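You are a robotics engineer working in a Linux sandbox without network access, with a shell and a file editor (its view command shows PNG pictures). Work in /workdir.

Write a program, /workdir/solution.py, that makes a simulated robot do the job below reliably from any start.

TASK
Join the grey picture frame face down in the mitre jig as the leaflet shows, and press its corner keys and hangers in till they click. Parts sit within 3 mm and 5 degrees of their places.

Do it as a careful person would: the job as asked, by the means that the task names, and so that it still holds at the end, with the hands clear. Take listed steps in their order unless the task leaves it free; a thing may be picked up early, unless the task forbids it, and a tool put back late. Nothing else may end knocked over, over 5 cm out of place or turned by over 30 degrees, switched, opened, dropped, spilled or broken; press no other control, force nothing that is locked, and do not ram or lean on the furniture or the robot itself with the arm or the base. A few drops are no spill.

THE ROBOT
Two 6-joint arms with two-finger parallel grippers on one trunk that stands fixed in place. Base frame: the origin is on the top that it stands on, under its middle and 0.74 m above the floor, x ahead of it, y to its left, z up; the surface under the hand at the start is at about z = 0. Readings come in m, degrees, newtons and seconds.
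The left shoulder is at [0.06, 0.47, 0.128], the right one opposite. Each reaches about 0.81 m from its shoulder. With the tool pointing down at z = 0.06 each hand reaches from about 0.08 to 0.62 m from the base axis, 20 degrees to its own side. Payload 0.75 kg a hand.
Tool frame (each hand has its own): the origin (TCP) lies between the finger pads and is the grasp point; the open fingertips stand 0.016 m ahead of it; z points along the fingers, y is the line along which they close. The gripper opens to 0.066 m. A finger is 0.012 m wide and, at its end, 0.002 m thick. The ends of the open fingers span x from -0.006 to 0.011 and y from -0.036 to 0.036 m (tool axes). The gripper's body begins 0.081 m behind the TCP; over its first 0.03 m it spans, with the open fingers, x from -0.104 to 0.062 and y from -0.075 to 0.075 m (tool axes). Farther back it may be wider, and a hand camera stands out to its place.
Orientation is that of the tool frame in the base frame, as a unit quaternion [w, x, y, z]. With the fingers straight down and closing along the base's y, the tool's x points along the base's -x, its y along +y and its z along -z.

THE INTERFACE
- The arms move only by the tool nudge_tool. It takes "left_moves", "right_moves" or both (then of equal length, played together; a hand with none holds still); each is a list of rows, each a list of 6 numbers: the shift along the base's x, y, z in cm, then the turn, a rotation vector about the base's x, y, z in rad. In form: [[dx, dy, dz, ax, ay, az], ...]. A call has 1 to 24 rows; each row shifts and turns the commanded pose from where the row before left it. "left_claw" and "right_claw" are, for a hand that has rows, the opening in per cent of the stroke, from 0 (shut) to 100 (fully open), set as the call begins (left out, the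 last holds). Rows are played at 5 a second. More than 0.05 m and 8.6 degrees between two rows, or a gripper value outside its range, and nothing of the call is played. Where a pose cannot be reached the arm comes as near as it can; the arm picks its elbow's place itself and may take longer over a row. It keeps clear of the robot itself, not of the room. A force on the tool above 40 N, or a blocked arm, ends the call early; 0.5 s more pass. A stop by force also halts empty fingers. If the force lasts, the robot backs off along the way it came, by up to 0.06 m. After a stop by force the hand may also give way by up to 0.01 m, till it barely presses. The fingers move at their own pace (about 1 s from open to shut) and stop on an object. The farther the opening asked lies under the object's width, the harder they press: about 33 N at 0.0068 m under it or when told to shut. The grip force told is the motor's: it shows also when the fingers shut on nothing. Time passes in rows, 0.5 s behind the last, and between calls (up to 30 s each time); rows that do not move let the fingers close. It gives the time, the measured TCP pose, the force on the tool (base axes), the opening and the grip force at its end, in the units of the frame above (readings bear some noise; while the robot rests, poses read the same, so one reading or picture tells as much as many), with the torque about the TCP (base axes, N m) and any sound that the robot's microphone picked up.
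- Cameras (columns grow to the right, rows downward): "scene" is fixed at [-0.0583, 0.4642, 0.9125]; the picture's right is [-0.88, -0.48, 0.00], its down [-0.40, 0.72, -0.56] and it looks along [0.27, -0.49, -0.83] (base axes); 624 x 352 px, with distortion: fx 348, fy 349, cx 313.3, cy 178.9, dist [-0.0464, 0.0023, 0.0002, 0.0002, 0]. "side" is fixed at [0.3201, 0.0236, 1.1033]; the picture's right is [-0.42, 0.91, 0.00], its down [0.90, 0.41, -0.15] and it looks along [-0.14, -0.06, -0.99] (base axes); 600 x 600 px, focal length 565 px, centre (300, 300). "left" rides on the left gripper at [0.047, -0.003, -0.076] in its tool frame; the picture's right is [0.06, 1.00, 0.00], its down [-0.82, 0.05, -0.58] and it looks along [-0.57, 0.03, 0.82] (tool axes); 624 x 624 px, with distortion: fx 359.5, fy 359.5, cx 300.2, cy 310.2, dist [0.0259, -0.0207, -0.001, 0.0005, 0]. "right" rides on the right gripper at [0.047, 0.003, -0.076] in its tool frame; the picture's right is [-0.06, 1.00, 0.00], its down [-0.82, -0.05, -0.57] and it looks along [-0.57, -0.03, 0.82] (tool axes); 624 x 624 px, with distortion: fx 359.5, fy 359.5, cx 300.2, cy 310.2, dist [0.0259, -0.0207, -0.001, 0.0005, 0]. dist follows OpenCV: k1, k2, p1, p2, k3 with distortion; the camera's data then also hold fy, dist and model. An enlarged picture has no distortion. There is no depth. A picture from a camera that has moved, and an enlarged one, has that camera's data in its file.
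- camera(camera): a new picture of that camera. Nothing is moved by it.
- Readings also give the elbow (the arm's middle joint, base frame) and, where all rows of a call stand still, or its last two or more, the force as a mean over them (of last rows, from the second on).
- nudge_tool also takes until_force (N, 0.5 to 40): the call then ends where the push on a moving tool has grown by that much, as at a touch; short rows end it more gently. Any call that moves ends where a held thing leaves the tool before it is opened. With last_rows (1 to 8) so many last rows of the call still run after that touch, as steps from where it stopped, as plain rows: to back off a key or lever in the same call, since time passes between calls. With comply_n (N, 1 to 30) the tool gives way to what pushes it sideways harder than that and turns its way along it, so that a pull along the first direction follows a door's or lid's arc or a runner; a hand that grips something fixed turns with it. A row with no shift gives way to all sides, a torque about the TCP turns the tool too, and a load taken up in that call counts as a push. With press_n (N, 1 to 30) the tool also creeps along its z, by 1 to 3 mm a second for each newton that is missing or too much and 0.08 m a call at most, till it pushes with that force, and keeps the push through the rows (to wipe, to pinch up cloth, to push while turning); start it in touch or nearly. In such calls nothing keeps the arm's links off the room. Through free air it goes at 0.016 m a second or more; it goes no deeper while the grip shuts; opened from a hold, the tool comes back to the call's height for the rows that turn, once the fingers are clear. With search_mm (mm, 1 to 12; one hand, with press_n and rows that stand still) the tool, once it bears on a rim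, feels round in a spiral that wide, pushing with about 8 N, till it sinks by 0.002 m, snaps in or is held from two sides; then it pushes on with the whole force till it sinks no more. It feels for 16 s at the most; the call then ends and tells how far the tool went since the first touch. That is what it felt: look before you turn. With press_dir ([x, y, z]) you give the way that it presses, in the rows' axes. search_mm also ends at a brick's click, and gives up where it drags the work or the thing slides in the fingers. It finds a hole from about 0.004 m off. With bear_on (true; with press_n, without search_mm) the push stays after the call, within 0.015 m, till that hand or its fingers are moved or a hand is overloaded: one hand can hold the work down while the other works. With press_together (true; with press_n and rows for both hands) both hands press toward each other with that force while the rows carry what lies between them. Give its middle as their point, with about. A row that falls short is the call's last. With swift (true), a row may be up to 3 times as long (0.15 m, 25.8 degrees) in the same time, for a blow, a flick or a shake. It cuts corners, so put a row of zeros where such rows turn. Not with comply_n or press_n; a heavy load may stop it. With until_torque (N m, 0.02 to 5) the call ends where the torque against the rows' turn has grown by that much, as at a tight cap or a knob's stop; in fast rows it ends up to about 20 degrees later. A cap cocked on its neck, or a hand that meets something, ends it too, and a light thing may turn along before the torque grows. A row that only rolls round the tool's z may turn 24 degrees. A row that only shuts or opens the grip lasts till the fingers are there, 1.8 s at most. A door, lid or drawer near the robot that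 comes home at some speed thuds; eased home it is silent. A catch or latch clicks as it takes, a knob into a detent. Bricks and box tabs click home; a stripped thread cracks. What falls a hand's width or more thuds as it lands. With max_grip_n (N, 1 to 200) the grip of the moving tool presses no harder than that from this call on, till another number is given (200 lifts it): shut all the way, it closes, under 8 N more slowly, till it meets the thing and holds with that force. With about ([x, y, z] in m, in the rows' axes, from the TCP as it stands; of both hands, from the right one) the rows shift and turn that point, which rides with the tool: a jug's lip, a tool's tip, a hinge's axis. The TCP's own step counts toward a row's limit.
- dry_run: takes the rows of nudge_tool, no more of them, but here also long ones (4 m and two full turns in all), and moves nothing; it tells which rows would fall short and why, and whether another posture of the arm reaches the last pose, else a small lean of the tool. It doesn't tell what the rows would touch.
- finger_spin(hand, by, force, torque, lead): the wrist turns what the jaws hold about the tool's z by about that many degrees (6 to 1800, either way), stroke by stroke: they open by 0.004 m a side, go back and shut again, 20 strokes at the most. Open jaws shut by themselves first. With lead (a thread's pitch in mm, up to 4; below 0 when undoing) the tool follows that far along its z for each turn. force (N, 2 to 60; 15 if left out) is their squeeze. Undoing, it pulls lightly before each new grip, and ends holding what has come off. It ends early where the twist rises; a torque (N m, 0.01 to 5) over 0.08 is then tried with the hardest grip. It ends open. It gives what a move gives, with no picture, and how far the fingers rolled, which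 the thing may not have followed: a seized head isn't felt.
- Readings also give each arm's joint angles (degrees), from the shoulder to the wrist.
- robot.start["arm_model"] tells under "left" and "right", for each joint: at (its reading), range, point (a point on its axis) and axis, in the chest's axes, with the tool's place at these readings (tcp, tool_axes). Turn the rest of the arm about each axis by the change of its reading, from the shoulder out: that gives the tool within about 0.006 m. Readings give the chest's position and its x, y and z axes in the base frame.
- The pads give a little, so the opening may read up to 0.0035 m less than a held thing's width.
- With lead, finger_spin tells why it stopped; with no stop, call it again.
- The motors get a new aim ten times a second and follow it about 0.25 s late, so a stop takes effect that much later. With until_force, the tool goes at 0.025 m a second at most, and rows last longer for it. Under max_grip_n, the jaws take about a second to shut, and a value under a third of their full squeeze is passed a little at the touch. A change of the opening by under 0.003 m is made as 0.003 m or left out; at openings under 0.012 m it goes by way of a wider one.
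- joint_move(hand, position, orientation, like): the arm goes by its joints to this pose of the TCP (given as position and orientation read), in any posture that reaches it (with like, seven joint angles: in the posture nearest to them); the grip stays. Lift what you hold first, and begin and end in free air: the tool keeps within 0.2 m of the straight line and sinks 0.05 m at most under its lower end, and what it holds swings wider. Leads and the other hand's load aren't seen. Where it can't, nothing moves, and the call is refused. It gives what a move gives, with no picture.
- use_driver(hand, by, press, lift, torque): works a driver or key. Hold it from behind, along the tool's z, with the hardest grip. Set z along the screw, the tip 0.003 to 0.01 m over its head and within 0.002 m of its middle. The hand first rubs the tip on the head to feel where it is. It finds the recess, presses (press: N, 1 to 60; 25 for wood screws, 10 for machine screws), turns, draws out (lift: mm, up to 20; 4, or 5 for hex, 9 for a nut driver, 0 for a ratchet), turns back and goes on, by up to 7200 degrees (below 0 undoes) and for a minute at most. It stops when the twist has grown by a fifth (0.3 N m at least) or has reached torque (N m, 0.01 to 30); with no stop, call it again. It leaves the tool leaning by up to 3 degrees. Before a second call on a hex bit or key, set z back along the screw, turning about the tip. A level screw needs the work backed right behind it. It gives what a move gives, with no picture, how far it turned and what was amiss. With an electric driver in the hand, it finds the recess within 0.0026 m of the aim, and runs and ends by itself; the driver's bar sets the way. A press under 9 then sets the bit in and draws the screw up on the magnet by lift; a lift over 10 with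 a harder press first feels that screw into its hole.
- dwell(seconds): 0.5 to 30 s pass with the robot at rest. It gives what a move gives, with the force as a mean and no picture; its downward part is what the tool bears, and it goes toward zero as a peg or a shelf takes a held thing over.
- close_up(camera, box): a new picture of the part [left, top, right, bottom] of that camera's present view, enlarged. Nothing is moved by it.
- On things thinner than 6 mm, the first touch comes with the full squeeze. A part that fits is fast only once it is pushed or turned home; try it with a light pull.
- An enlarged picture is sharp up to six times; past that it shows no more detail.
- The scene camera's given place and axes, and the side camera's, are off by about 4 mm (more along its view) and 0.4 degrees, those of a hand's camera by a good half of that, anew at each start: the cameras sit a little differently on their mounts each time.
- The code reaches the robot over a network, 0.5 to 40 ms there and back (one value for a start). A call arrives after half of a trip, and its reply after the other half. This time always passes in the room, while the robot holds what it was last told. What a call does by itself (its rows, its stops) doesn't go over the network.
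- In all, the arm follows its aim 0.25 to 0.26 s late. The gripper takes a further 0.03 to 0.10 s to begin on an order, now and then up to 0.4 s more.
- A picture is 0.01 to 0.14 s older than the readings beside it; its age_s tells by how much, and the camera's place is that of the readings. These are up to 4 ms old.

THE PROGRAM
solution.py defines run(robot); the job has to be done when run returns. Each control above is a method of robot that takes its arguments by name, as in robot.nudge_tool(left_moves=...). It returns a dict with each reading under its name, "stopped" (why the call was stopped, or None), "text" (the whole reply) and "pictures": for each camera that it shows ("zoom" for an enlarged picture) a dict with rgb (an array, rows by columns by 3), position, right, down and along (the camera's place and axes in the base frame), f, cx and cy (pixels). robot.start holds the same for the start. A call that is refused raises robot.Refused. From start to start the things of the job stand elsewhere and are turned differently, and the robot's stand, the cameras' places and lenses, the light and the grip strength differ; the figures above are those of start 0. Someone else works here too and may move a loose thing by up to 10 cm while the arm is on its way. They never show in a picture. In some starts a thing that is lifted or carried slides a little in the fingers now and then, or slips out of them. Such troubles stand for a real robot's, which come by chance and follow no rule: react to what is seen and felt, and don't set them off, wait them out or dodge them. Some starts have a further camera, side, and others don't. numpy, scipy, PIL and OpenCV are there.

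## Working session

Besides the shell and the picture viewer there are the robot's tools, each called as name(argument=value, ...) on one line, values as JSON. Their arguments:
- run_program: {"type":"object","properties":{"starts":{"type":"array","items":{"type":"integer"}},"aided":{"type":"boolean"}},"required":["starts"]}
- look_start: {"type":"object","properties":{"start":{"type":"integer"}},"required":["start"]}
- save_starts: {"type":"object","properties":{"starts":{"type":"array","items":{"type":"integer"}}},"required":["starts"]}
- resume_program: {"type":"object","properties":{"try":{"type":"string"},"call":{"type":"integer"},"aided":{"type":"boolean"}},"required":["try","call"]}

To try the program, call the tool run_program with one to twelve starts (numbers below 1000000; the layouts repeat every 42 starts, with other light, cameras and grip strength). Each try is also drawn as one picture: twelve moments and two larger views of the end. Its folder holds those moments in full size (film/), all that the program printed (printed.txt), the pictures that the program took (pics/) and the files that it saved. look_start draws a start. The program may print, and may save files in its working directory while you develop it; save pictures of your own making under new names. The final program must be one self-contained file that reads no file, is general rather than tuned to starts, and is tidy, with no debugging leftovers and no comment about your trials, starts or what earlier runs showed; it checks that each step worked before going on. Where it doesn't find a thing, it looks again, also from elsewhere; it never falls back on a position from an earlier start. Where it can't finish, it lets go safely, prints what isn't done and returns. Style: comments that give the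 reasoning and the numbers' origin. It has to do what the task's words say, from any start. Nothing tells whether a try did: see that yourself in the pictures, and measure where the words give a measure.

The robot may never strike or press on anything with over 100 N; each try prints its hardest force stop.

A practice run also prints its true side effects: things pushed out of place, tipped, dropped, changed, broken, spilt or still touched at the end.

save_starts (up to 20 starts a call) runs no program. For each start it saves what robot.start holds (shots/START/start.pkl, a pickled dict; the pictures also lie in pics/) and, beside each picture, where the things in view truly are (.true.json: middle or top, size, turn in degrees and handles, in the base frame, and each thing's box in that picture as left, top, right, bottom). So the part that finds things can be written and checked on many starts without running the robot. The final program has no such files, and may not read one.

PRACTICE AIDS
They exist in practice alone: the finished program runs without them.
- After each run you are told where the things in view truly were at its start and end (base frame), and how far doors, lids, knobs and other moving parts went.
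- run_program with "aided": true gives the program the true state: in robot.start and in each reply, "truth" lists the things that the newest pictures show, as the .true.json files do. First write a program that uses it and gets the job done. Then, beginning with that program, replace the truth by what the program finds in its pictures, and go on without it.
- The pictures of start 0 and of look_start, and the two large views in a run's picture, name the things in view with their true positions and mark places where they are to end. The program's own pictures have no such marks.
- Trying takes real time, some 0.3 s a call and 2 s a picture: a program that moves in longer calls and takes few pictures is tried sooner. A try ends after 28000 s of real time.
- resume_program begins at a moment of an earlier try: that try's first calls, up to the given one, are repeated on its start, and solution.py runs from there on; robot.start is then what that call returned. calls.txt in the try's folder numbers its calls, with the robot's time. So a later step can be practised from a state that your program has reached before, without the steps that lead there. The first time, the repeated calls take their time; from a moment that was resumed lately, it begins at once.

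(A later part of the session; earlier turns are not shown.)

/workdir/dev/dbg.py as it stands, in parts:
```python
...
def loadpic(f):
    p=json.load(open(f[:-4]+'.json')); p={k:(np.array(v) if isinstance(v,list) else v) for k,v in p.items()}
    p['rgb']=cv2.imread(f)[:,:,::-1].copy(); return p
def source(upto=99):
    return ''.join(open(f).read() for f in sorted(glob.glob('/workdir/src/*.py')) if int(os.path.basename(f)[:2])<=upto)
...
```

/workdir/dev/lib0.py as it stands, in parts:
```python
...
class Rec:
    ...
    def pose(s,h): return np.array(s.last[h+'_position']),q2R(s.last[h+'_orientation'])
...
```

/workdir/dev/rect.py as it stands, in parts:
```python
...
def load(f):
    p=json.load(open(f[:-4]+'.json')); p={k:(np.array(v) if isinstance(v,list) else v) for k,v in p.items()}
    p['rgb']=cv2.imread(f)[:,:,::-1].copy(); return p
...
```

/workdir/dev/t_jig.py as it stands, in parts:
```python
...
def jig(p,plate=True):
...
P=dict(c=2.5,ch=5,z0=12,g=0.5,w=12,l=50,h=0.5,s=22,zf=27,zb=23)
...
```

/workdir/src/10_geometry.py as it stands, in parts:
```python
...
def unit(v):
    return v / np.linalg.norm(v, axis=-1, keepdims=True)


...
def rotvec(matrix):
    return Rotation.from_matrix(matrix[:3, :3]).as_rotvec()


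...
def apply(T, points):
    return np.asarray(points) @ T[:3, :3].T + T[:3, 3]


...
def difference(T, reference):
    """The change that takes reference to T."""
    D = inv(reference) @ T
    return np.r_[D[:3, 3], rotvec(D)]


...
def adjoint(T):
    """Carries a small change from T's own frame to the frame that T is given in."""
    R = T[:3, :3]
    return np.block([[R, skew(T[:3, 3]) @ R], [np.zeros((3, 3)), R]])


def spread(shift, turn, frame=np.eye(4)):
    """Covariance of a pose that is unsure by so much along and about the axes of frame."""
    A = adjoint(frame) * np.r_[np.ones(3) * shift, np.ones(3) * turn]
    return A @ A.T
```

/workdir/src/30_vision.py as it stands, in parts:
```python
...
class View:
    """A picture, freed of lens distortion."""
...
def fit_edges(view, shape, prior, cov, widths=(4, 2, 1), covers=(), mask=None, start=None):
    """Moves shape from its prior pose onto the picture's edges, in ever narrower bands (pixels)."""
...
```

run_program(starts=[0,2,5], aided=true)

```text
start 0: the program ran to its end; ended at 204 s after 151 calls; force stops 0; side effects: none; picture: runs/007_start0/film.png
truly, at the start (base frame, m): plain long moulding middle [0.298, 0.246, 0.016], turned -4.0 degrees; plain short moulding middle [0.306, 0.365, 0.016], turned -4.0 degrees; drilled long moulding middle [0.302, 0.306, 0.016], turned -4.0 degrees; drilled short moulding middle [0.293, 0.186, 0.016], turned -4.0 degrees; corner key middle [0.242, -0.395, 0.015], turned 167.0 degrees; corner key middle [0.445, -0.232, 0.009], turned -101.0 degrees; corner key middle [0.3, -0.234, 0.017], turned 79.0 degrees; corner key middle [0.407, -0.399, 0.012], turned 143.0 degrees; bridge hanger middle [0.109, -0.221, 0.005], turned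 -110.0 degrees; bridge hanger middle [0.324, -0.394, 0.011], turned 27.0 degrees; mitre jig middle [0.29, -0.03, 0.014], turned -90.0 degrees; lantern plinth middle [0.577, -0.508, 0.012], turned -77.0 degrees; fittings board middle [0.31, -0.31, 0.009], turned -90.0 degrees; joining leaflet middle [0.585, -0.044, 0.133], turned -90.0 degrees; moulding board middle [0.3, 0.276, 0.003], turned -94.0 degrees
truly, at the end (base frame, m): plain long moulding middle [0.298, 0.246, 0.016], turned -4.0 degrees; plain short moulding middle [0.306, 0.365, 0.016], turned -4.0 degrees; drilled long moulding middle [0.302, 0.306, 0.016], turned -4.0 degrees; drilled short moulding middle [0.293, 0.186, 0.016], turned -4.0 degrees; corner key middle [0.242, -0.395, 0.015], turned 167.0 degrees; corner key middle [0.445, -0.232, 0.009], turned -101.0 degrees; corner key middle [0.3, -0.234, 0.017], turned 79.0 degrees; corner key middle [0.407, -0.399, 0.012], turned 143.0 degrees; bridge hanger middle [0.109, -0.221, 0.005], turned -110.0 degrees; bridge hanger middle [0.324, -0.394, 0.011], turned 27.0 degrees; fittings board middle [0.31, -0.31, 0.009], turned -90.0 degrees; moulding board middle [0.3, 0.276, 0.003], turned -94.0 degrees; lantern plinth middle [0.577, -0.508, 0.012], turned -77.0 degrees
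r [-0.7  0.1  3.1] [ 0.53  0.16 -0.15] F [-9.8, -16.3, -5.4] op 0.0659 t 158.2
113 right cmd [ 250.3 -123.7  175.3] err [-0.8 -0.8  2.8] [ 0.6   0.2  -0.27] F [-9.9, -16.3, -6.3] op 0.0659 t 159.4
115 right cmd [ 238.3 -123.7  175.3] err [ 4.  -0.6 -3.8] [-0.07  0.5  -0.19] F [7.2, 11.8, 3.4] op 0.0659 t 160.6
117 right cmd [ 238.3 -115.7  175.3] err [ 2.6 -3.   2. ] [ 0.53  0.16 -0.15] F [-8.3, -17.0, -5.4] op 0.0659 t 161.8
119 right cmd [ 238.3 -115.7  185.3] err [ 2.3 -2.8  0.6] [ 0.53  0.16 -0.15] F [-7.6, -16.2, -6.3] op 0.0659 t 162.9
121 right cmd [293.8 -72.2 124.4] err [  0.9  -1.1 -11.7] [-1.94  0.26  0.41] F [10.7, 15.6, 0.8] op 0.0659 t 165.7
123 right cmd [267.7 -68.2 123.4] err [  2.2  -1.3 -10.5] [-0.93  0.75 -0.65] F [8.4, 15.2, 1.0] op 0.0659 t 168.3
124 right cmd [241.6 -64.2  82.3] err [ 2.5 -1.8  1.8] [-0.32  1.46 -0.15] F [3.1, 4.9, 4.9] op 0.0659 t 171.2
126 right cmd [ 255.9 -117.8  168.6] err [ 1.9 -0.5 -4.5] [-1.41  2.03  0.65] F [5.8, 13.4, 3.3] op 0.0659 t 172.8
128 right cmd [338.9 -20.5 162.7] err [-1.8 -0.4 -1.6] [-0.05  0.1   0.72] F [-13.9, -21.3, -7.9] op 0.0659 t 176.2
130 right cmd [217.3  -8.9 146.7] err [  3.3  -1.3 -11.3] [-2.9  -0.06  0.56] F [9.0, 21.5, 4.4] op 0.0659 t 180.3
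132 right cmd [281.8 -82.9 158.2] err [ -1.7   1.1 -11.9] [-1.75 -0.13  0.13] F [6.1, 15.7, 2.6] op 0.0659 t 183.3
134 right cmd [287.8 -82.9 158.2] err [ -3.1  -1.2 -11.6] [-1.9  -0.13  0.34] F [-0.9, -0.3, -4.1] op 0.0659 t 184.5
136 right cmd [275.8 -82.9 158.2] err [ 0.7  0.1 -9. ] [-1.54 -0.24  0.27] F [6.0, 14.3, 1.3] op 0.0659 t 185.7
138 right cmd [275.8 -74.9 158.2] err [-0.6 -4.2 -2.8] [-0.96 -0.46  0.36] F [-4.4, -10.8, -5.4] op 0.0659 t 186.9
140 right cmd [275.8 -74.9 168.2] err [ 0.  -3.1 -3.8] [-1.15 -0.58  0.1 ] F [-2.5, -9.8, -6.9] op 0.0659 t 188.0
142 right cmd [ 202.5 -109.2   80.9] err [ 0.5 -4.  -7.2] [-2.46 -0.22  0.38] F [5.8, 13.6, -1.0] op 0.0659 t 190.2
144 right cmd [267.  -43.5 117.9] err [ 0.3 -2.6  0.6] [ 0.01 -0.36  0.26] F [-8.5, -15.2, -3.8] op 0.0659 t 193.4
146 right cmd [ 206.4 -155.    66.1] err [ 0.6 -3.1 -2.8] [-2.45  0.15  1.08] F [6.6, 11.5, -1.4] op 0.0659 t 197.2
148 right cmd [ 225.  -102.2  163.5] err [ 0.7 -4.6  1.5] [-1.81  0.07  0.9 ] F [-8.0, -13.7, -5.2] op 0.0659 t 198.7
150 right cmd [ 225.  -102.2  213.5] err [ 3.1 -0.3 -7.5] [-2.39  0.08 -0.03] F [6.7, 15.1, 5.2] op 0.0659 t 200.6
151 right cmd [ 250. -440.  250.] err [ 3.5 -0.6  4.1] [ 0.   -0.57  0.34] F [5.5, 1.8, 4.3] op 0.0659 t 203.9

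start 2: the program ran to its end; ended at 225 s after 156 calls; force stops 0; side effects: none; picture: runs/007_start2/film.png
truly, at the start (base frame, m): plain long moulding middle [0.32, 0.345, 0.016], turned 0.0 degrees; plain short moulding middle [0.33, 0.5, 0.016], turned 151.0 degrees; drilled long moulding middle [0.32, 0.405, 0.016], turned 0.0 degrees; drilled short moulding middle [0.371, 0.262, 0.016], turned -4.0 degrees; corner key middle [0.221, -0.328, 0.009], turned 179.0 degrees; corner key middle [0.235, -0.243, 0.017], turned -86.0 degrees; corner key middle [0.308, -0.143, 0.017], turned -86.0 degrees; corner key middle [0.387, -0.269, 0.018], turned 130.0 degrees; bridge hanger middle [0.423, -0.128, 0.009], turned -16.0 degrees; bridge hanger middle [0.376, -0.197, 0.011], turned 18.0 degrees; fittings board middle [0.305, -0.201, 0.009], turned -86.0 degrees; moulding board middle [0.32, 0.375, 0.003], turned -90.0 degrees; mitre jig middle [0.29, 0.07, 0.014], turned -90.0 degrees; joining leaflet middle [0.581, 0.072, 0.133], turned -89.0 degrees; lantern plinth middle [0.562, -0.404, 0.012], turned -101.0 degrees
truly, at the end (base frame, m): plain long moulding middle [0.32, 0.345, 0.016], turned 0.0 degrees; plain short moulding middle [0.33, 0.5, 0.016], turned 151.0 degrees; drilled long moulding middle [0.32, 0.405, 0.016], turned 0.0 degrees; drilled short moulding middle [0.371, 0.262, 0.016], turned -4.0 degrees; corner key middle [0.221, -0.328, 0.009], turned 179.0 degrees; corner key middle [0.235, -0.243, 0.017], turned -86.0 degrees; corner key middle [0.308, -0.143, 0.017], turned -86.0 degrees; corner key middle [0.387, -0.269, 0.018], turned 130.0 degrees; bridge hanger middle [0.423, -0.128, 0.009], turned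 -16.0 degrees; bridge hanger middle [0.376, -0.197, 0.011], turned 18.0 degrees; moulding board middle [0.32, 0.375, 0.003], turned -90.0 degrees; fittings board middle [0.305, -0.201, 0.009], turned -86.0 degrees; lantern plinth middle [0.562, -0.404, 0.012], turned -101.0 degrees; mitre jig middle [0.29, 0.07, 0.014], turned -90.0 degrees
md [291.7 -57.9 179.8] err [ -2.1   3.4 -11.8] [-1.89  2.34 -0.07] F [-2.1, -2.5, -7.2] op 0.0659 t 174.3
118 right cmd [297.7 -57.9 179.8] err [-2.   2.2 -6.6] [-1.31  1.97 -0.07] F [-3.7, -6.0, -6.8] op 0.0659 t 175.5
120 right cmd [285.7 -57.9 179.8] err [  1.4   3.  -11.8] [-1.98  2.42  0.01] F [10.4, 18.2, 4.2] op 0.0659 t 176.7
122 right cmd [285.7 -49.9 179.8] err [-0.5  0.6 -4.2] [-1.14  1.81  0.01] F [-3.3, -9.6, -5.3] op 0.0659 t 177.8
124 right cmd [285.7 -49.9 189.8] err [-0.1  1.3 -1. ] [-0.81  1.67  0.01] F [-5.6, -11.8, -6.5] op 0.0659 t 179.0
126 right cmd [265.1  -9.2 171.2] err [-1.4 -0.1  3.5] [-0.23 -0.54 -0.04] F [-8.2, -18.4, -6.9] op 0.0659 t 183.2
128 right cmd [241.4 -55.8 154.8] err [ -0.4   2.5 -10.6] [-3.05  0.18  0.05] F [7.8, 17.6, 1.8] op 0.0659 t 185.6
130 right cmd [222.3 -22.4 134.1] err [-1.8  0.4 -5.3] [-1.    0.63 -0.48] F [3.5, 10.4, 2.0] op 0.0659 t 189.6
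132 right cmd [235.1   6.7  94.4] err [-3.6 -1.8  3.3] [-0.63  1.29  0.03] F [-7.6, -16.1, -1.1] op 0.0659 t 193.1
134 right cmd [230.3 -14.9 141.9] err [ -1.3  -1.2 -13.5] [-3.42  1.99 -0.65] F [1.2, 4.6, -4.1] op 0.0659 t 195.4
136 right cmd [227.8 -39.8 150.1] err [ -3.6   1.2 -12.2] [-1.26  1.41  0.35] F [6.1, 18.0, 0.1] op 0.0659 t 199.0
137 right cmd [225.3 -64.6 118.2] err [-2.3 -2.2 -8.6] [-2.46 -0.15 -0.7 ] F [4.1, 13.9, -1.8] op 0.0659 t 202.9
139 right cmd [231.3 -64.6 118.2] err [-5.1 -3.1 -8.6] [-2.51 -0.25 -0.72] F [1.1, 4.8, -2.6] op 0.0659 t 204.1
141 right cmd [219.3 -64.6 118.2] err [-2.1 -1.2 -8.5] [-2.26 -0.25 -0.69] F [5.2, 14.8, -1.7] op 0.0659 t 205.3
143 right cmd [219.3 -56.6 118.2] err [-3.5 -3.8 -2.3] [-1.48 -0.51 -0.67] F [-1.7, -8.1, -4.6] op 0.0659 t 206.5
145 right cmd [219.3 -56.6 128.2] err [-3.3 -3.9 -6.7] [-2.09 -0.46 -0.74] F [-0.6, -3.6, -5.4] op 0.0659 t 207.7
147 right cmd [318.9  91.7  82.3] err [-5.  -3.6  0.1] [0.14 0.42 0.08] F [-10.1, -21.8, -4.2] op 0.0659 t 211.2
149 right cmd [329.4 -51.  103.4] err [ -3.4  -1.3 -15.2] [-2.31  2.68 -0.26] F [9.2, 14.2, -2.3] op 0.0659 t 214.8
151 right cmd [228.4 -59.9 165.9] err [-0.4 -0.7 -9.7] [-1.45  1.28  0.04] F [9.6, 15.6, 2.3] op 0.0659 t 218.0
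153 right cmd [ 289.2 -119.   128.9] err [-3.8 -0.8 -6.8] [-0.99  1.62 -0.1 ] F [9.4, 12.3, 0.6] op 0.0659 t 219.6
155 right cmd [ 289.2 -119.   178.9] err [ -1.9  -1.7 -11.4] [-1.25  1.56 -0.14] F [3.2, 3.9, -5.5] op 0.0659 t 221.4
156 right cmd [ 250. -440.  250.] err [-1.2 -0.5  3.9] [0.69 0.46 0.11] F [7.2, 1.8, 1.1] op 0.0659 t 224.7

start 5: the program ran to its end; ended at 190 s after 151 calls; force stops 0; side effects: none; picture: runs/007_start5/film.png
truly, at the start (base frame, m): plain long moulding middle [0.251, 0.19, 0.016], turned 178.0 degrees; plain short moulding middle [0.322, 0.33, 0.016], turned 1.0 degrees; drilled long moulding middle [0.324, 0.27, 0.016], turned 1.0 degrees; drilled short moulding middle [0.289, 0.133, 0.016], turned -5.0 degrees; corner key middle [0.286, -0.465, 0.009], turned -142.0 degrees; corner key middle [0.37, -0.476, 0.012], turned -61.0 degrees; corner key middle [0.212, -0.413, 0.017], turned 174.0 degrees; corner key middle [0.439, -0.382, 0.009], turned -9.0 degrees; bridge hanger middle [0.405, -0.262, 0.011], turned -57.0 degrees; bridge hanger middle [0.248, -0.351, 0.011], turned -171.0 degrees; fittings board middle [0.31, -0.36, 0.009], turned -90.0 degrees; lantern plinth middle [0.57, -0.553, 0.012], turned -112.0 degrees; moulding board middle [0.325, 0.24, 0.003], turned -89.0 degrees; joining leaflet middle [0.587, -0.098, 0.133], turned -90.0 degrees; mitre jig middle [0.29, -0.08, 0.014], turned -90.0 degrees
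truly, at the end (base frame, m): plain long moulding middle [0.251, 0.19, 0.016], turned 178.0 degrees; plain short moulding middle [0.322, 0.33, 0.016], turned 1.0 degrees; drilled long moulding middle [0.324, 0.27, 0.016], turned 1.0 degrees; drilled short moulding middle [0.348, 0.146, 0.016], turned -5.0 degrees; corner key middle [0.286, -0.465, 0.009], turned -142.0 degrees; corner key middle [0.37, -0.476, 0.012], turned -61.0 degrees; corner key middle [0.212, -0.413, 0.017], turned 174.0 degrees; corner key middle [0.439, -0.382, 0.009], turned -9.0 degrees; bridge hanger middle [0.405, -0.262, 0.011], turned -57.0 degrees; bridge hanger middle [0.248, -0.351, 0.011], turned -171.0 degrees; fittings board middle [0.31, -0.36, 0.009], turned -90.0 degrees; moulding board middle [0.325, 0.24, 0.003], turned -89.0 degrees; lantern plinth middle [0.57, -0.553, 0.012], turned -112.0 degrees; mitre jig middle [0.29, -0.08, 0.014], turned -90.0 degrees
] [-0.51  1.2   0.  ] F [-6.8, -7.0, -3.0] op 0.0659 t 141.7
116 right cmd [ 303.1 -133.5  125.3] err [-0.7 -4.5 -9. ] [-0.71  1.52 -0.11] F [-4.0, -4.7, -5.4] op 0.0659 t 142.8
118 right cmd [ 343.  -231.9   74.3] err [-3.9 -2.1 -7.5] [-0.45  1.95  0.33] F [10.3, 9.3, -1.7] op 0.0659 t 144.6
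120 right cmd [ 271.7 -192.2  101.6] err [ 0.4 -2.6 -8.2] [-0.96  0.5   0.25] F [5.2, 4.1, -4.6] op 0.0659 t 147.0
121 right cmd [ 200.4 -152.5   88.9] err [ 1.7 -3.8 -1.5] [-1.44 -0.28  0.25] F [0.2, -2.5, -0.3] op 0.0659 t 149.7
123 right cmd [ 204.5 -128.8  167.2] err [  0.4  -3.3 -11.9] [-2.72  0.3  -0.44] F [1.3, -0.2, -8.0] op 0.0659 t 151.2
125 right cmd [ 205.4 -153.4  153.7] err [ 0.3  0.  -6.3] [-0.65  0.34 -0.16] F [4.2, 10.7, -0.2] op 0.0659 t 154.4
126 right cmd [ 206.3 -178.   100.1] err [ 1.1 -2.8 -3.6] [-1.03  1.29 -0.13] F [5.9, 9.1, 2.0] op 0.0659 t 157.9
128 right cmd [ 268.1 -122.5  145.7] err [ 0.  -3.5 -1.5] [-0.25  1.15 -0.24] F [-7.8, -11.3, -4.3] op 0.0659 t 159.5
130 right cmd [ 241.6 -216.2  100. ] err [-0.8 -2.6 -4.3] [-0.81  1.33  0.39] F [6.3, 11.2, -0.9] op 0.0659 t 161.8
132 right cmd [ 247.6 -216.2  100. ] err [-2.1 -5.8 -4.2] [-0.8   1.33  0.14] F [-0.3, 0.5, -3.3] op 0.0659 t 163.0
134 right cmd [ 235.6 -216.2  100. ] err [ 1.8 -4.6 -3.7] [-0.71  1.26 -0.02] F [7.7, 9.9, 0.5] op 0.0659 t 164.2
136 right cmd [ 235.6 -208.2  100. ] err [-0.1 -7.  -1.1] [-0.2   0.96 -0.01] F [-2.7, -5.9, -3.1] op 0.0659 t 165.3
138 right cmd [ 235.6 -208.2  110. ] err [ 0.3 -6.5 -5.2] [-0.71  1.26 -0.02] F [-1.1, -2.2, -7.3] op 0.0659 t 166.5
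140 right cmd [ 257.6 -133.1  105.8] err [-0.2 -4.8 -0.2] [ 0.04 -0.11  0.24] F [-5.8, -11.0, -2.7] op 0.0659 t 169.0
142 right cmd [ 275.5 -182.2  159. ] err [ -0.2  -3.5 -10.1] [-1.12  1.82  0.37] F [2.2, 2.7, -6.2] op 0.0659 t 172.2
144 right cmd [ 309.7 -210.   155.1] err [-1.9 -3.4 -0.8] [0.47 0.06 0.58] F [-8.5, -7.9, -4.5] op 0.0659 t 174.9
145 right cmd [ 344.  -237.9  111.3] err [-0.3 -1.6  2.8] [-0.68 -0.7   0.61] F [1.5, 0.3, 5.1] op 0.0659 t 178.1
147 right cmd [ 338.4 -216.6  106.3] err [  0.3  -3.2 -10. ] [-0.51  1.54 -0.5 ] F [11.5, 9.1, -0.3] op 0.0659 t 181.2
148 right cmd [ 332.7 -195.3   61.4] err [-1.  -5.2 -1.2] [-0.02  1.18 -0.39] F [-7.2, -9.7, -1.0] op 0.0659 t 184.7
150 right cmd [ 332.7 -195.3  111.4] err [  1.4  -4.2 -11.4] [-0.62  1.67  0.38] F [11.5, 9.9, -0.3] op 0.0659 t 187.4
151 right cmd [ 250. -440.  250.] err [ 1.3 -2.7 -3.2] [0.   0.69 0.57] F [1.9, 2.4, -6.7] op 0.0659 t 190.3
```

```bash
cd /workdir; cat > src/40_arm.py <<'E'


# ----------------------------------------------------------------------------- the arm's geometry

class Chain:
    """The six joints of one arm, from the description that the robot gives of itself."""

    def __init__(self, start, side):
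        model = start["arm_model"][side]
        self.used = [i for i, axis in enumerate(model["axis"]) if any(axis)]
        chest = pose(start["chest position"], np.array(start["chest axes"]).T)
        self.at = np.array(model["at"])[self.used] * DEG
        self.limits = np.array(model["range"])[self.used] * DEG
        self.points = apply(chest, np.array(model["point"])[self.used])
        self.axes = unit(np.array(model["axis"])[self.used] @ chest[:3, :3].T)
        self.tool = chest @ pose(model["tcp"], rot(rotvec(np.array(model["tool_axes"]).T)))

    def forward(self, q):
        """The tool's pose at joint angles q, with a point on each joint's axis and that axis."""
        T, points, axes = np.eye(4), [], []
        for point, axis, change in zip(self.points, self.axes, q - self.at):
            points.append(apply(T, point))
            axes.append(T[:3, :3] @ axis)
            R = rot(axis * change)
            T = T @ pose(point - R @ point, R)
        return T @ self.tool, np.array(points), np.array(axes)

    def jacobian(self, q):
        """The tool's pose, and its change (in its own frame) for a turn of each joint."""
        T, points, axes = self.forward(q)
        R = T[:3, :3]
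        return T, np.c_[np.cross(axes, T[:3, 3] - points) @ R, axes @ R].T
E
cat > dev/t_kin.py <<'E'
from t_jig import *
import pickle
exec(open('/workdir/src/40_arm.py').read())
P.update(c=2.5,ch=4,z0=14,g=0.4,w=12,l=50,h=0.6,s=22,zf=27,zb=24)
O=jig(P,False); F=jig(P)
def q2R(q): return Rotation.from_quat([q[1],q[2],q[3],q[0]]).as_matrix()
out={}
for s in(0,2,5):
    d=f'/workdir/runs/007_start{s}/'
    L=[json.loads(l) for l in open(d+'log.jsonl')]; st=L[0]['r']
    J=pose([t for t in st['truth'] if t['name']=='mitre jig'][0]['centre'][:2]+[0])
    for h in('left','right'):
        ch=Chain(st,h); D=[]; prev=None
        for e in L[1:]:
            if e['name']=='nudge_tool': prev=last if 'last' in dir() else e; last=e
            elif e['kw'].get('camera')==h:
                v=View(loadpic(d+f'my/{e["n"]:04d}_{h}.png')); T0=inv(v.pose)@J
                v.valid[cv2.dilate((v.tones[...,0]<np.log(30)).astype('u1'),np.ones((7,7)))>0]=0
                mask=cv2.GaussianBlur(((v.tones[...,1]>0.35)).astype('f4'),(0,0),1.5)
                cov=spread(0.01,4*DEG,inv(T0)@pose((0,0,0.09)))
                f=fit_edges(v,O,T0,cov,(20,20,10,5,3,2),mask=mask); f=fit_edges(v,F,T0,cov,(2,1,1),start=f.T)
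                r=last['r']; q=np.array(r[h+'_joint angles'])[ch.used]*DEG
                tool=pose(r[h+'_position'],q2R(r[h+'_orientation']))
                cmd=pose(*last['cmd'][h])
                A=adjoint(f.T)
                D.append(dict(n=e['n'],q=q,qprev=np.array(prev['r'][h+'_joint angles'])[ch.used]*DEG,tool=tool,cmd=cmd,cam=v.pose,true=J@inv(f.T),cov=A@f.cov@A.T,score=f.score,count=f.count,F=r[h+'_mean force'] if h+'_mean force' in r else r[h+'_contact_force']))
        out[s,h]=(vars(ch),D)
        print(s,h,'scores',np.array([x['score'] for x in D]))
        print(' fk-read',np.abs([difference(ch.forward(x['q'])[0],x['tool'])*np.r_[[1e3]*3,[1/DEG]*3] for x in D]).max(0))
        print(' mount',np.mean([difference(x['cam'],x['tool']) for x in D],0)*1e3,np.std([difference(x['cam'],x['tool']) for x in D],0)*1e3)
pickle.dump(out,open('/workdir/dev/kin.pkl','wb'))
E
cd dev; python3 t_kin.py
```

```text
0 left scores [0.61 0.63 0.58 0.67 0.61 0.69 0.68 0.69 0.68 0.68 0.73 0.59 0.68 0.77 0.68 0.64 0.66 0.64 0.63 0.64 0.7  0.66 0.66 0.65 0.7  0.81 0.82 0.83 0.83 0.84 0.65 0.68 0.69
 0.71]
 fk-read [0.7  0.49 0.83 0.18 0.14 0.13]
 mount [  47.17   -2.7   -75.38 -490.55 -461.28 1458.7 ] [0.36 0.31 0.18 0.82 1.11 0.74]
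0 right scores [0.6  0.55 0.53 0.61 0.54 0.63 0.65 0.63 0.61 0.62 0.2  0.69 0.58 0.59 0.67 0.59 0.58 0.59 0.58 0.58 0.56 0.76 0.63 0.6  0.67 0.61 0.62 0.63 0.61 0.61 0.62 0.62 0.55
 0.56]
 fk-read [0.41 0.65 0.66 0.12 0.17 0.16]
 mount [  46.52    2.97  -77.49 -469.3  -498.15 1573.38] [0.76 0.77 0.27 1.15 0.96 0.91]
2 left scores [0.73 0.7  0.54 0.61 0.72 0.64 0.63 0.67 0.7  0.69 0.69 0.68 0.6  0.72 0.72 0.55 0.53 0.56 0.55 0.58 0.61 0.69 0.72 0.67 0.62 0.65 0.66 0.65 0.69 0.7  0.63 0.74 0.76
 0.68]
 fk-read [0.64 0.57 0.73 0.15 0.15 0.16]
 mount [  46.94   -2.81  -75.4  -490.33 -461.3  1459.31] [0.26 0.32 0.15 0.94 0.87 1.02]
2 right scores [0.65 0.65 0.63 0.75 0.71 0.74 0.74 0.73 0.7  0.38 0.71 0.7  0.74 0.78 0.69 0.64 0.64 0.63 0.66 0.68 0.67 0.66 0.67 0.72 0.65 0.68 0.69 0.66 0.64 0.67 0.82 0.69 0.62
 0.64]
 fk-read [0.51 0.6  0.61 0.14 0.1  0.2 ]
 mount [  46.67    2.82  -77.08 -469.04 -497.74 1573.89] [0.66 0.76 0.22 0.73 0.82 0.85]
5 left scores [0.63 0.58 0.61 0.64 0.6  0.71 0.71 0.72 0.7  0.7  0.5  0.73 0.69 0.65 0.71 0.67 0.68 0.67 0.65 0.67 0.67 0.7  0.68 0.67 0.69 0.66 0.66 0.65 0.64 0.64 0.68 0.59 0.73
 0.7 ]
 fk-read [0.52 0.45 0.77 0.12 0.15 0.16]
 mount [  47.05   -2.65  -75.34 -490.45 -460.94 1456.91] [0.31 0.25 0.15 1.32 0.89 0.87]
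5 right scores [0.69 0.62 0.79 0.64 0.59 0.53 0.53 0.52 0.51 0.53 0.63 0.57 0.53 0.7  0.66 0.6  0.6  0.61 0.61 0.62 0.59 0.66 0.65 0.71 0.66 0.61 0.61 0.61 0.61 0.6  0.58 0.64 0.65
 0.75]
 fk-read [0.6  0.56 0.59 0.14 0.18 0.19]
 mount [  46.62    3.22  -77.34 -468.88 -496.85 1572.04] [0.84 0.52 0.22 0.84 1.23 0.9 ]
```

```bash
cd /workdir/dev; cat > t_kin2.py <<'E'
from dbg import *
exec(source(40)); np.set_printoptions(precision=2,suppress=True,linewidth=190)
import pickle
U=np.r_[[1e3]*3,[1/DEG]*3]
out=pickle.load(open('kin.pkl','rb'))
for key in[(0,'left'),(0,'right')]:
    c,D=out[key]; ch=Chain.__new__(Chain); ch.__dict__.update(c)
    M=np.mean([inv(x['tool'])@x['cam'] for x in D],0); M[:3,:3]=rot(rotvec(M))
    for x in D[:24]:
        tt=x['true']@inv(M); tr=x['cam']@inv(M)
        print(x['n'],x['q']/DEG,'true-read',(tt[:3,3]-tr[:3,3])*1e3,rotvec(tt@inv(tr))/DEG,'read-tool',(tr[:3,3]-x['tool'][:3,3])*1e3,'sd %.2f'%(np.sqrt(np.trace(x['cov'][3:,3:]))/DEG))
E
python3 t_kin2.py
```

```text
4 [63.9  3.8 95.1  0.2 80.4 52.5] true-read [ 3.79  6.31 -5.25] [ 3.04  1.84 -2.93] read-tool [ 0.39  0.07 -0.06] sd 0.35
6 [ 50.9  -1.5 103.7  10.   61.2 -25.7] true-read [ 1.44  3.4  -7.58] [ 2.37  1.79 -3.55] read-tool [-0.03  0.32  0.06] sd 0.19
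9 [ 50.6  31.1  70.6  26.6  78.3 101.1] true-read [ 2.06  5.54 -4.6 ] [ 0.43  2.11 -4.37] read-tool [ 0.72  0.32 -0.14] sd 0.15
11 [69.3 34.4 64.3  0.5 81.7 43.1] true-read [ 4.86  7.62 -3.83] [ 3.05  2.05 -2.94] read-tool [0.2  0.04 0.23] sd 0.12
13 [ 70.4  43.8  44.6 -26.2 114.  -58.6] true-read [ 4.15 13.08 -0.91] [ 3.05  3.4  -0.86] read-tool [-0.1   0.26 -0.09] sd 0.23
15 [61.9 26.6 75.8 20.3 82.2 -9. ] true-read [ 1.36  6.95 -2.67] [ 1.03  2.47 -4.15] read-tool [0.35 0.35 0.06] sd 0.16
17 [61.2 26.5 75.4 20.3 82.4 -9.2] true-read [ 1.26  6.78 -2.49] [ 1.11  2.48 -4.17] read-tool [0.4  0.05 0.1 ] sd 0.15
19 [62.1 26.  76.5 20.4 81.8 -8.6] true-read [ 1.22  6.97 -2.42] [ 1.1   2.41 -4.17] read-tool [ 0.5   0.09 -0.03] sd 0.16
21 [62.  24.5 79.  20.4 81.  -9.1] true-read [ 1.14  6.32 -2.18] [ 1.23  2.39 -4.16] read-tool [ 0.23  0.53 -0.11] sd 0.15
23 [62.  24.2 78.3 20.4 82.1 -8.7] true-read [ 1.36  6.71 -2.09] [ 1.22  2.45 -4.17] read-tool [0.57 0.07 0.11] sd 0.16
25 [ 67.1  32.7  73.1   1.7  64.6 -93.2] true-read [ 4.12  8.7  -6.54] [ 2.91  1.98 -3.09] read-tool [-0.07  0.35 -0.21] sd 0.19
28 [51.6 44.2 57.  24.  99.9 47.8] true-read [ 1.46  7.79 -0.51] [-0.88  2.94 -4.01] read-tool [ 0.76  0.14 -0.25] sd 0.15
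30 [ 58.7  19.1  87.3  -1.2  75.4 139.6] true-read [ 5.75  7.03 -4.09] [ 4.08  2.6  -2.94] read-tool [0.36 0.24 0.19] sd 0.26
33 [ 60.4  20.3  77.    1.   84.4 -77.2] true-read [ 5.12  9.15 -5.28] [ 2.68  3.43 -3.28] read-tool [ 0.12  0.21 -0.27] sd 0.18
36 [ 65.6  20.3  82.5  -1.4  78.2 128.6] true-read [ 6.74  8.17 -4.72] [ 3.54  2.26 -2.84] read-tool [ 0.5   0.26 -0.07] sd 0.28
39 [ 55.9  12.7  86.7   1.2  82.8 -49.6] true-read [ 2.68  8.56 -4.66] [ 2.31  2.82 -3.26] read-tool [-0.12  0.59 -0.09] sd 0.18
41 [ 55.1  12.6  86.6   1.2  82.9 -50.5] true-read [ 2.37  8.6  -4.32] [ 2.35  2.85 -3.18] read-tool [0.12 0.28 0.17] sd 0.17
43 [ 56.2  12.   87.5   1.2  82.9 -49.4] true-read [ 2.38  8.5  -4.41] [ 2.34  2.78 -3.19] read-tool [ 0.    0.41 -0.05] sd 0.18
45 [ 56.   10.6  89.4   1.2  82.4 -49.6] true-read [ 2.2   8.54 -4.41] [ 2.32  2.85 -3.19] read-tool [ 0.4   0.48 -0.28] sd 0.18
47 [ 56.   10.2  88.7   1.2  83.8 -49.7] true-read [ 2.38  8.73 -4.52] [ 2.28  2.84 -3.2 ] read-tool [ 0.25  0.22 -0.33] sd 0.19
49 [63.6 16.7 85.1 11.9 88.7 45.1] true-read [ 1.63  7.69 -5.  ] [ 1.7   1.74 -3.55] read-tool [ 0.48  0.13 -0.35] sd 0.19
51 [ 30.    0.  113.6  39.7  65.9  84.2] true-read [ 2.45 -3.58 -1.83] [ 0.2   1.9  -4.87] read-tool [ 0.51  0.64 -0.04] sd 0.36
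54 [68.8 30.5 69.1  0.9 80.3 16.4] true-read [ 5.05  8.23 -4.41] [ 2.81  2.01 -3.01] read-tool [ 0.13  0.25 -0.04] sd 0.12
56 [ 60.7  -5.8 118.5  13.3  51.5 -34.5] true-read [ 1.25  3.77 -6.25] [ 2.35  1.72 -3.77] read-tool [ 0.28  0.42 -0.06] sd 0.15
81 [ 50.8   7.7 101.9  10.   64.1 -52.9] true-read [ 1.02  5.34 -3.73] [-0.79 -1.67 -3.98] read-tool [ 0.6   0.77 -0.23] sd 0.14
83 [ 45.1  11.4  88.7   1.3  80.2 -66. ] true-read [ 1.24  2.91 -1.08] [-1.17 -3.38 -4.52] read-tool [ 0.86  0.76 -0.05] sd 0.19
85 [43.7 13.4 86.4  6.4 80.  -0.8] true-read [ 2.6   2.32 -5.53] [-1.42 -2.34 -4.6 ] read-tool [0.01 0.85 0.05] sd 0.29
87 [68.2 16.5 84.2 -1.  80.1 90.4] true-read [-1.27  6.3  -1.99] [ 0.27 -3.64 -4.46] read-tool [0.17 1.11 0.02] sd 0.15
89 [37.  13.2 97.5 47.4 64.8 78.4] true-read [ -5.95   1.85 -10.29] [-3.6   1.25 -2.97] read-tool [-0.41  2.39  1.12] sd 0.16
92 [ 56.8  17.2  78.3   0.9  86.  -39.9] true-read [ 0.95  5.08 -2.71] [-0.1  -3.51 -4.84] read-tool [ 0.99  0.77 -0.03] sd 0.18
94 [ 56.6  17.1  77.9   0.9  86.2 -40.4] true-read [ 0.9   5.44 -2.98] [-0.15 -3.43 -4.81] read-tool [0.58 0.38 0.11] sd 0.18
96 [ 57.5  16.7  78.9   0.9  85.9 -39.6] true-read [ 0.95  5.31 -2.62] [-0.09 -3.51 -4.79] read-tool [0.61 0.44 0.01] sd 0.18
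98 [ 58.2  16.7  77.6   0.9  86.3 -38.9] true-read [ 0.46  5.11 -2.53] [ 0.01 -3.5  -4.91] read-tool [0.9  0.75 0.12] sd 0.18
100 [ 58.3  16.7  75.8   0.9  88.2 -38.8] true-read [ 0.84  5.2  -2.26] [ 0.01 -3.46 -5.01] read-tool [0.71 0.61 0.05] sd 0.19
102 [ 76.3  22.2  87.8 -38.2  88.5 -61.9] true-read [ 14.89 -12.51   9.18] [ 3.65  3.56 14.12] read-tool [1.92 0.45 1.07] sd 0.30
104 [58.2 12.9 97.9 -0.2 70.4 17.4] true-read [-0.13  5.88 -2.73] [-0.29 -3.99 -3.98] read-tool [0.52 0.41 0.04] sd 0.14
106 [46.  24.9 79.8 20.3 92.4 39.4] true-read [-3.11  1.41 -8.34] [-3.95 -3.84 -3.91] read-tool [-0.89  0.6   0.18] sd 0.22
108 [ 49.5  16.6  90.9   0.5  73.7 -11.5] true-read [-0.76  5.43 -2.77] [-0.98 -4.43 -4.21] read-tool [0.18 0.37 0.05] sd 0.22
110 [ 63.8   3.3 103.2  -0.2  74.   29.4] true-read [ 0.93  5.48 -2.63] [ 0.35 -3.79 -4.08] read-tool [ 0.19  0.79 -0.05] sd 0.18
112 [ 61.2  25.2  68.2   1.8 113.2   3. ] true-read [-1.15  3.11 -5.46] [-1.17 -6.2  -4.28] read-tool [-0.16 -0.02  0.37] sd 0.20
114 [ 60.5  25.6  67.4   1.6 113.5   2.3] true-read [-0.95  3.5  -5.02] [-1.26 -6.05 -4.32] read-tool [ 0.17 -0.27  0.37] sd 0.20
116 [ 61.3  25.6  69.    1.8 112.7   3.1] true-read [-0.87  3.31 -5.24] [-1.19 -6.27 -4.13] read-tool [-0.14 -0.03  0.39] sd 0.19
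118 [ 61.8  25.8  67.2   2.1 113.4   3.6] true-read [-1.13  3.63 -5.27] [-1.16 -6.17 -4.33] read-tool [-0.18 -0.17  0.38] sd 0.20
120 [ 61.8  25.9  65.5   2.1 115.2   3.7] true-read [-1.34  3.62 -4.99] [-1.21 -6.2  -4.43] read-tool [-0.02 -0.13  0.16] sd 0.21
122 [59.7 23.6 79.2 -0.8 79.  61. ] true-read [-1.19  5.96 -2.1 ] [-0.49 -4.15 -4.38] read-tool [0.12 0.83 0.15] sd 0.16
125 [ 65.   21.4  88.4   1.2  71.  -74.7] true-read [ 0.02  7.55 -3.28] [ 0.52 -1.42 -4.07] read-tool [ 0.93  1.11 -0.07] sd 0.20
127 [ 63.2  -0.8 105.2  -6.1  59.1 -76.8] true-read [-1.37  8.73  1.96] [ 1.45 -2.   -3.79] read-tool [1.38 1.5  0.06] sd 0.19
129 [58.3 37.5 46.7  0.1 96.1  1.4] true-read [-0.86  3.97 -2.67] [ 0.4  -3.54 -5.41] read-tool [0.34 0.53 0.  ] sd 0.27
```

```bash
cd /workdir/dev; cat > t_kin3.py <<'E'
from dbg import *
exec(source(40)); np.set_printoptions(precision=2,suppress=True,linewidth=190)
import pickle
U=np.r_[[1e3]*3,[1/DEG]*3]
out=pickle.load(open('kin.pkl','rb'))
def feats(ch,x,kind):
    q=x['q']; T,J=ch.jacobian(q); _,pts,ax=ch.forward(q); R=T[:3,:3]
    cols={}
    for i in range(6): cols['m%d'%i]=np.eye(6)[i]*(MM if i<3 else DEG)
    for i in range(5): cols['o%d'%(i+1)]=J[:,i]*DEG
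    if 'b' in kind:
        A=adjoint(inv(T))
        for i in range(3): cols['b%d'%i]=A[:,i]*MM
    com=T[:3,3]-0.11*R[:,2]
    masses=[(0.6,(pts[1]+pts[2])/2,1),(0.5,pts[3],2),(0.8,com,5)]
    tau=np.array([sum(m*np.cross(c-pts[i],[0,0,-9.8])@ax[i] for m,c,k in masses if k>=i) for i in range(6)])
    if 'g' in kind:
        for i in(1,2,3,4): cols['g%d'%(i+1)]=J[:,i]*DEG*tau[i]
    if 's' in kind:
        for i in(2,3,4): cols['s%d'%(i+1)]=J[:,i]*DEG*np.tanh(tau[i]/0.05)
    if 'l' in kind:
        for i in range(6): cols['l%d'%(i+1)]=J[:,i]*DEG*(q[i]-[1,.3,1.4,0,1.4,0][i])
    if 'h' in kind:
        for i in(5,): cols['hs%d'%(i+1)]=J[:,i]*DEG*np.sin(q[i]); cols['hc%d'%(i+1)]=J[:,i]*DEG*np.cos(q[i])
    if 'd' in kind:
        for i in range(6): cols['d%d'%(i+1)]=J[:,i]*DEG*np.tanh((q[i]-x['qprev'][i])/(0.3*DEG))
    if 'f' in kind:
        g=R.T@[0,0,-1]
        for i in(0,1,3,4):
            for j in(0,1): cols['f%d%d'%(i,j)]=np.eye(6)[i]*(MM if i<3 else DEG)*g[j]
    return cols,tau
for kind in __import__('sys').argv[1:]:
  print('=====',kind)
  for key in out:
    c,D=out[key]; ch=Chain.__new__(Chain); ch.__dict__.update(c)
    M=np.mean([inv(x['tool'])@x['cam'] for x in D],0); M[:3,:3]=rot(rotvec(M))
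    D=[x for x in D if x['score']>0.45]
    A=[];b=[];W=[]
    for x in D:
        cols,tau=feats(ch,x,kind); A.append(np.array(list(cols.values())).T); b.append(difference(x['true']@inv(M),x['cam']@inv(M)))
        Ad=adjoint(M); W.append(np.linalg.inv(Ad@x['cov']@Ad.T+spread(.3*MM,.1*DEG)))
    H=sum(a.T@w@a for a,w in zip(A,W))+np.eye(len(cols))/25; g=sum(a.T@w@y for a,w,y in zip(A,W,b))
    p=np.linalg.solve(H,g); res=np.array([y-a@p for a,y in zip(A,b)])
    print(key,'rms',np.sqrt((res**2).mean(0))*U,' '.join('%s %.1f'%kv for kv in zip(cols,p)) if 'v' in kind else '')
    if 'r' in kind and key==(0,'left'):
        for x,r in zip(D,res): print(x['n'],x['q']/DEG,feats(ch,x,kind)[1],r*U)
E
python3 t_kin3.py 0 gv gsv gsdv gsl gsfv gsflbhd
```

```text
===== 0
(0, 'left') rms [0.95 1.59 1.33 0.52 0.45 0.19] 
(0, 'right') rms [1.   1.2  0.83 0.46 0.38 0.12] 
(2, 'left') rms [0.84 1.28 0.85 0.6  0.46 0.21] 
(2, 'right') rms [0.67 1.03 0.52 0.5  0.37 0.12] 
(5, 'left') rms [0.97 2.04 1.16 0.79 0.52 0.25] 
(5, 'right') rms [0.83 0.98 0.84 0.54 0.45 0.16] 
===== gv
(0, 'left') rms [0.96 1.3  0.98 0.37 0.4  0.12] m0 0.1 m1 -0.9 m2 2.9 m3 -0.0 m4 -0.3 m5 4.3 o1 -1.1 o2 2.8 o3 -0.2 o4 0.5 o5 4.2 g2 -0.2 g3 -0.6 g4 -1.5 g5 0.3
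(0, 'right') rms [1.   1.2  0.77 0.46 0.4  0.11] m0 0.6 m1 -0.8 m2 2.4 m3 0.1 m4 -0.4 m5 6.8 o1 1.8 o2 -0.2 o3 0.6 o4 -3.0 o5 -1.5 g2 0.0 g3 -0.2 g4 0.6 g5 0.4
(2, 'left') rms [0.85 1.22 0.8  0.57 0.46 0.21] m0 2.3 m1 2.6 m2 1.0 m3 0.1 m4 -0.3 m5 3.4 o1 -1.3 o2 0.4 o3 0.0 o4 2.7 o5 1.6 g2 -0.1 g3 -0.2 g4 -0.1 g5 -0.2
(2, 'right') rms [0.66 0.99 0.49 0.49 0.36 0.11] m0 -0.0 m1 0.3 m2 -3.2 m3 -0.2 m4 0.0 m5 -4.3 o1 0.5 o2 0.7 o3 0.5 o4 -1.4 o5 0.1 g2 -0.0 g3 -0.2 g4 -0.4 g5 0.0
(5, 'left') rms [0.95 1.85 1.14 0.72 0.48 0.21] m0 -0.3 m1 1.8 m2 -3.1 m3 -0.2 m4 -0.3 m5 2.0 o1 -0.7 o2 1.5 o3 0.2 o4 0.3 o5 1.8 g2 -0.1 g3 -0.3 g4 -1.5 g5 -0.9
(5, 'right') rms [0.83 0.98 0.78 0.52 0.44 0.15] m0 -0.1 m1 -1.1 m2 2.8 m3 -0.1 m4 -0.4 m5 0.5 o1 -1.1 o2 0.4 o3 -0.2 o4 1.7 o5 1.1 g2 -0.1 g3 0.0 g4 0.3 g5 -0.3
===== gsv
(0, 'left') rms [0.97 1.3  0.98 0.37 0.38 0.13] m0 0.1 m1 -0.8 m2 3.0 m3 -0.1 m4 -0.3 m5 4.3 o1 -1.1 o2 2.8 o3 -0.2 o4 0.5 o5 4.1 g2 -0.2 g3 -0.5 g4 -0.9 g5 1.7 s3 -0.2 s4 -0.1 s5 -0.3
(0, 'right') rms [1.   1.2  0.77 0.46 0.39 0.1 ] m0 0.7 m1 -0.8 m2 2.5 m3 0.1 m4 -0.4 m5 6.8 o1 1.8 o2 -0.2 o3 0.3 o4 -3.0 o5 -1.5 g2 0.0 g3 -0.2 g4 1.5 g5 0.3 s3 0.3 s4 -0.2 s5 0.0
(2, 'left') rms [0.84 1.24 0.8  0.57 0.46 0.21] m0 2.3 m1 2.6 m2 1.1 m3 0.1 m4 -0.4 m5 3.4 o1 -1.3 o2 0.4 o3 -0.0 o4 2.7 o5 1.6 g2 -0.1 g3 -0.2 g4 -0.4 g5 0.6 s3 -0.0 s4 0.1 s5 -0.1
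(2, 'right') rms [0.67 0.98 0.49 0.49 0.35 0.11] m0 -0.0 m1 0.3 m2 -3.2 m3 -0.2 m4 0.0 m5 -4.3 o1 0.5 o2 0.7 o3 0.3 o4 -1.4 o5 0.1 g2 -0.0 g3 -0.2 g4 -0.6 g5 0.3 s3 0.3 s4 0.0 s5 -0.0
(5, 'left') rms [0.93 1.82 1.14 0.72 0.48 0.21] m0 -0.3 m1 1.8 m2 -3.2 m3 -0.2 m4 -0.3 m5 2.0 o1 -0.7 o2 1.5 o3 0.0 o4 0.2 o5 1.9 g2 -0.1 g3 -0.3 g4 -0.6 g5 -1.6 s3 0.0 s4 -0.2 s5 0.1
(5, 'right') rms [0.81 0.96 0.78 0.52 0.44 0.15] m0 -0.1 m1 -1.0 m2 2.8 m3 -0.1 m4 -0.4 m5 0.5 o1 -1.1 o2 0.5 o3 -0.1 o4 1.7 o5 1.1 g2 -0.1 g3 -0.0 g4 -0.0 g5 0.4 s3 -0.1 s4 0.1 s5 -0.1
===== gsdv
(0, 'left') rms [0.92 1.21 0.96 0.36 0.37 0.12] m0 0.3 m1 -0.8 m2 2.2 m3 -0.1 m4 -0.3 m5 4.3 o1 -1.1 o2 2.8 o3 -0.2 o4 0.5 o5 4.0 g2 -0.2 g3 -0.5 g4 -0.6 g5 1.6 s3 -0.2 s4 -0.3 s5 -0.3 d1 -0.1 d2 -0.0 d3 -0.0 d4 -0.1 d5 -0.0 d6 -0.0
(0, 'right') rms [1.   1.21 0.75 0.45 0.38 0.1 ] m0 0.7 m1 -0.8 m2 2.6 m3 0.1 m4 -0.4 m5 6.8 o1 1.8 o2 -0.1 o3 0.4 o4 -3.0 o5 -1.4 g2 0.0 g3 -0.2 g4 1.4 g5 0.5 s3 0.4 s4 -0.2 s5 0.0 d1 0.0 d2 0.0 d3 -0.0 d4 0.0 d5 0.0 d6 0.0
(2, 'left') rms [0.84 1.24 0.8  0.57 0.46 0.21] m0 2.4 m1 2.6 m2 0.9 m3 0.1 m4 -0.4 m5 3.4 o1 -1.3 o2 0.4 o3 -0.0 o4 2.7 o5 1.6 g2 -0.1 g3 -0.1 g4 -0.5 g5 0.6 s3 -0.0 s4 0.1 s5 -0.1 d1 0.0 d2 -0.0 d3 0.0 d4 0.0 d5 0.0 d6 0.0
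(2, 'right') rms [0.66 0.98 0.46 0.49 0.36 0.11] m0 -0.1 m1 0.3 m2 -3.2 m3 -0.2 m4 0.0 m5 -4.3 o1 0.5 o2 0.7 o3 0.2 o4 -1.4 o5 0.1 g2 -0.0 g3 -0.2 g4 -0.6 g5 0.1 s3 0.2 s4 0.0 s5 -0.0 d1 0.0 d2 0.0 d3 0.0 d4 -0.0 d5 0.0 d6 0.0
(5, 'left') rms [0.93 1.77 1.11 0.72 0.47 0.21] m0 -0.3 m1 1.9 m2 -3.1 m3 -0.2 m4 -0.3 m5 2.1 o1 -0.7 o2 1.5 o3 0.1 o4 0.2 o5 1.8 g2 -0.1 g3 -0.3 g4 -0.6 g5 -2.2 s3 0.1 s4 -0.2 s5 0.1 d1 -0.0 d2 -0.0 d3 -0.0 d4 -0.0 d5 -0.1 d6 0.0
(5, 'right') rms [0.8  0.98 0.74 0.53 0.44 0.16] m0 -0.1 m1 -1.1 m2 2.8 m3 -0.1 m4 -0.4 m5 0.5 o1 -1.1 o2 0.4 o3 -0.0 o4 1.7 o5 1.1 g2 -0.0 g3 -0.1 g4 0.0 g5 0.6 s3 -0.0 s4 0.1 s5 -0.1 d1 0.0 d2 -0.0 d3 -0.0 d4 0.0 d5 0.0 d6 0.0
===== gsl
(0, 'left') rms [0.97 1.32 0.94 0.34 0.37 0.11] 
(0, 'right') rms [0.87 1.18 0.83 0.44 0.38 0.11] 
(2, 'left') rms [0.85 1.18 0.77 0.57 0.46 0.19] 
(2, 'right') rms [0.63 0.94 0.51 0.49 0.35 0.1 ] 
(5, 'left') rms [0.94 1.8  1.08 0.71 0.48 0.22] 
(5, 'right') rms [0.82 0.94 0.8  0.51 0.45 0.16] 
===== gsfv
(0, 'left') rms [0.91 1.24 0.97 0.35 0.33 0.12] m0 -0.3 m1 -1.0 m2 3.4 m3 -0.0 m4 -0.4 m5 4.4 o1 -1.2 o2 2.7 o3 -0.4 o4 0.6 o5 4.1 g2 -0.2 g3 -0.3 g4 -1.8 g5 0.1 s3 -0.4 s4 0.1 s5 0.0 f00 -0.5 f01 4.2 f10 -0.3 f11 1.2 f30 0.6 f31 0.5 f40 0.1 f41 1.7
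(0, 'right') rms [0.84 1.15 0.78 0.42 0.37 0.1 ] m0 0.7 m1 -1.0 m2 3.8 m3 0.0 m4 -0.4 m5 6.9 o1 1.9 o2 -0.2 o3 0.2 o4 -3.1 o5 -1.2 g2 0.0 g3 -0.2 g4 1.3 g5 0.2 s3 0.2 s4 -0.2 s5 -0.0 f00 3.1 f01 -2.1 f10 -0.4 f11 5.1 f30 0.5 f31 1.1 f40 -0.1 f41 0.8
(2, 'left') rms [0.84 1.21 0.8  0.55 0.44 0.21] m0 2.4 m1 2.6 m2 1.8 m3 0.1 m4 -0.3 m5 3.5 o1 -1.4 o2 0.4 o3 -0.1 o4 2.8 o5 1.7 g2 -0.1 g3 -0.1 g4 -0.3 g5 -0.6 s3 -0.1 s4 -0.2 s5 -0.1 f00 2.2 f01 0.9 f10 0.2 f11 6.0 f30 0.8 f31 -0.3 f40 0.4 f41 1.9
(2, 'right') rms [0.65 0.94 0.49 0.49 0.35 0.11] m0 -0.0 m1 0.4 m2 -2.8 m3 -0.2 m4 0.0 m5 -4.3 o1 0.5 o2 0.6 o3 0.3 o4 -1.4 o5 0.2 g2 -0.0 g3 -0.2 g4 -0.7 g5 0.1 s3 0.3 s4 0.0 s5 -0.0 f00 1.0 f01 0.2 f10 -0.7 f11 2.1 f30 -0.1 f31 0.2 f40 0.0 f41 0.0
(5, 'left') rms [0.9  1.47 1.07 0.63 0.46 0.19] m0 -0.1 m1 2.0 m2 -5.9 m3 -0.1 m4 -0.4 m5 2.1 o1 -0.7 o2 2.2 o3 -0.3 o4 0.3 o5 1.6 g2 -0.2 g3 -0.0 g4 -0.1 g5 -0.1 s3 -0.3 s4 -0.2 s5 -0.0 f00 -4.0 f01 -0.9 f10 -4.3 f11 -7.1 f30 -1.1 f31 -0.1 f40 -0.6 f41 1.5
(5, 'right') rms [0.78 0.84 0.77 0.46 0.45 0.16] m0 -0.1 m1 -0.9 m2 4.0 m3 -0.0 m4 -0.4 m5 0.4 o1 -1.2 o2 0.3 o3 -0.1 o4 1.7 o5 1.2 g2 -0.1 g3 -0.0 g4 -0.0 g5 0.6 s3 -0.1 s4 0.1 s5 -0.1 f00 3.2 f01 1.8 f10 -3.8 f11 1.7 f30 -1.7 f31 0.5 f40 -0.5 f41 -0.8
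===== gsflbhd
(0, 'left') rms [0.8  0.81 0.97 0.34 0.35 0.12] 
(0, 'right') rms [0.51 0.86 0.71 0.39 0.34 0.09] 
(2, 'left') rms [0.75 1.11 0.77 0.54 0.42 0.15] 
(2, 'right') rms [0.57 0.88 0.49 0.48 0.34 0.1 ] 
(5, 'left') rms [0.87 1.29 0.98 0.61 0.43 0.16] 
(5, 'right') rms [0.83 0.81 0.72 0.43 0.45 0.14] 
```

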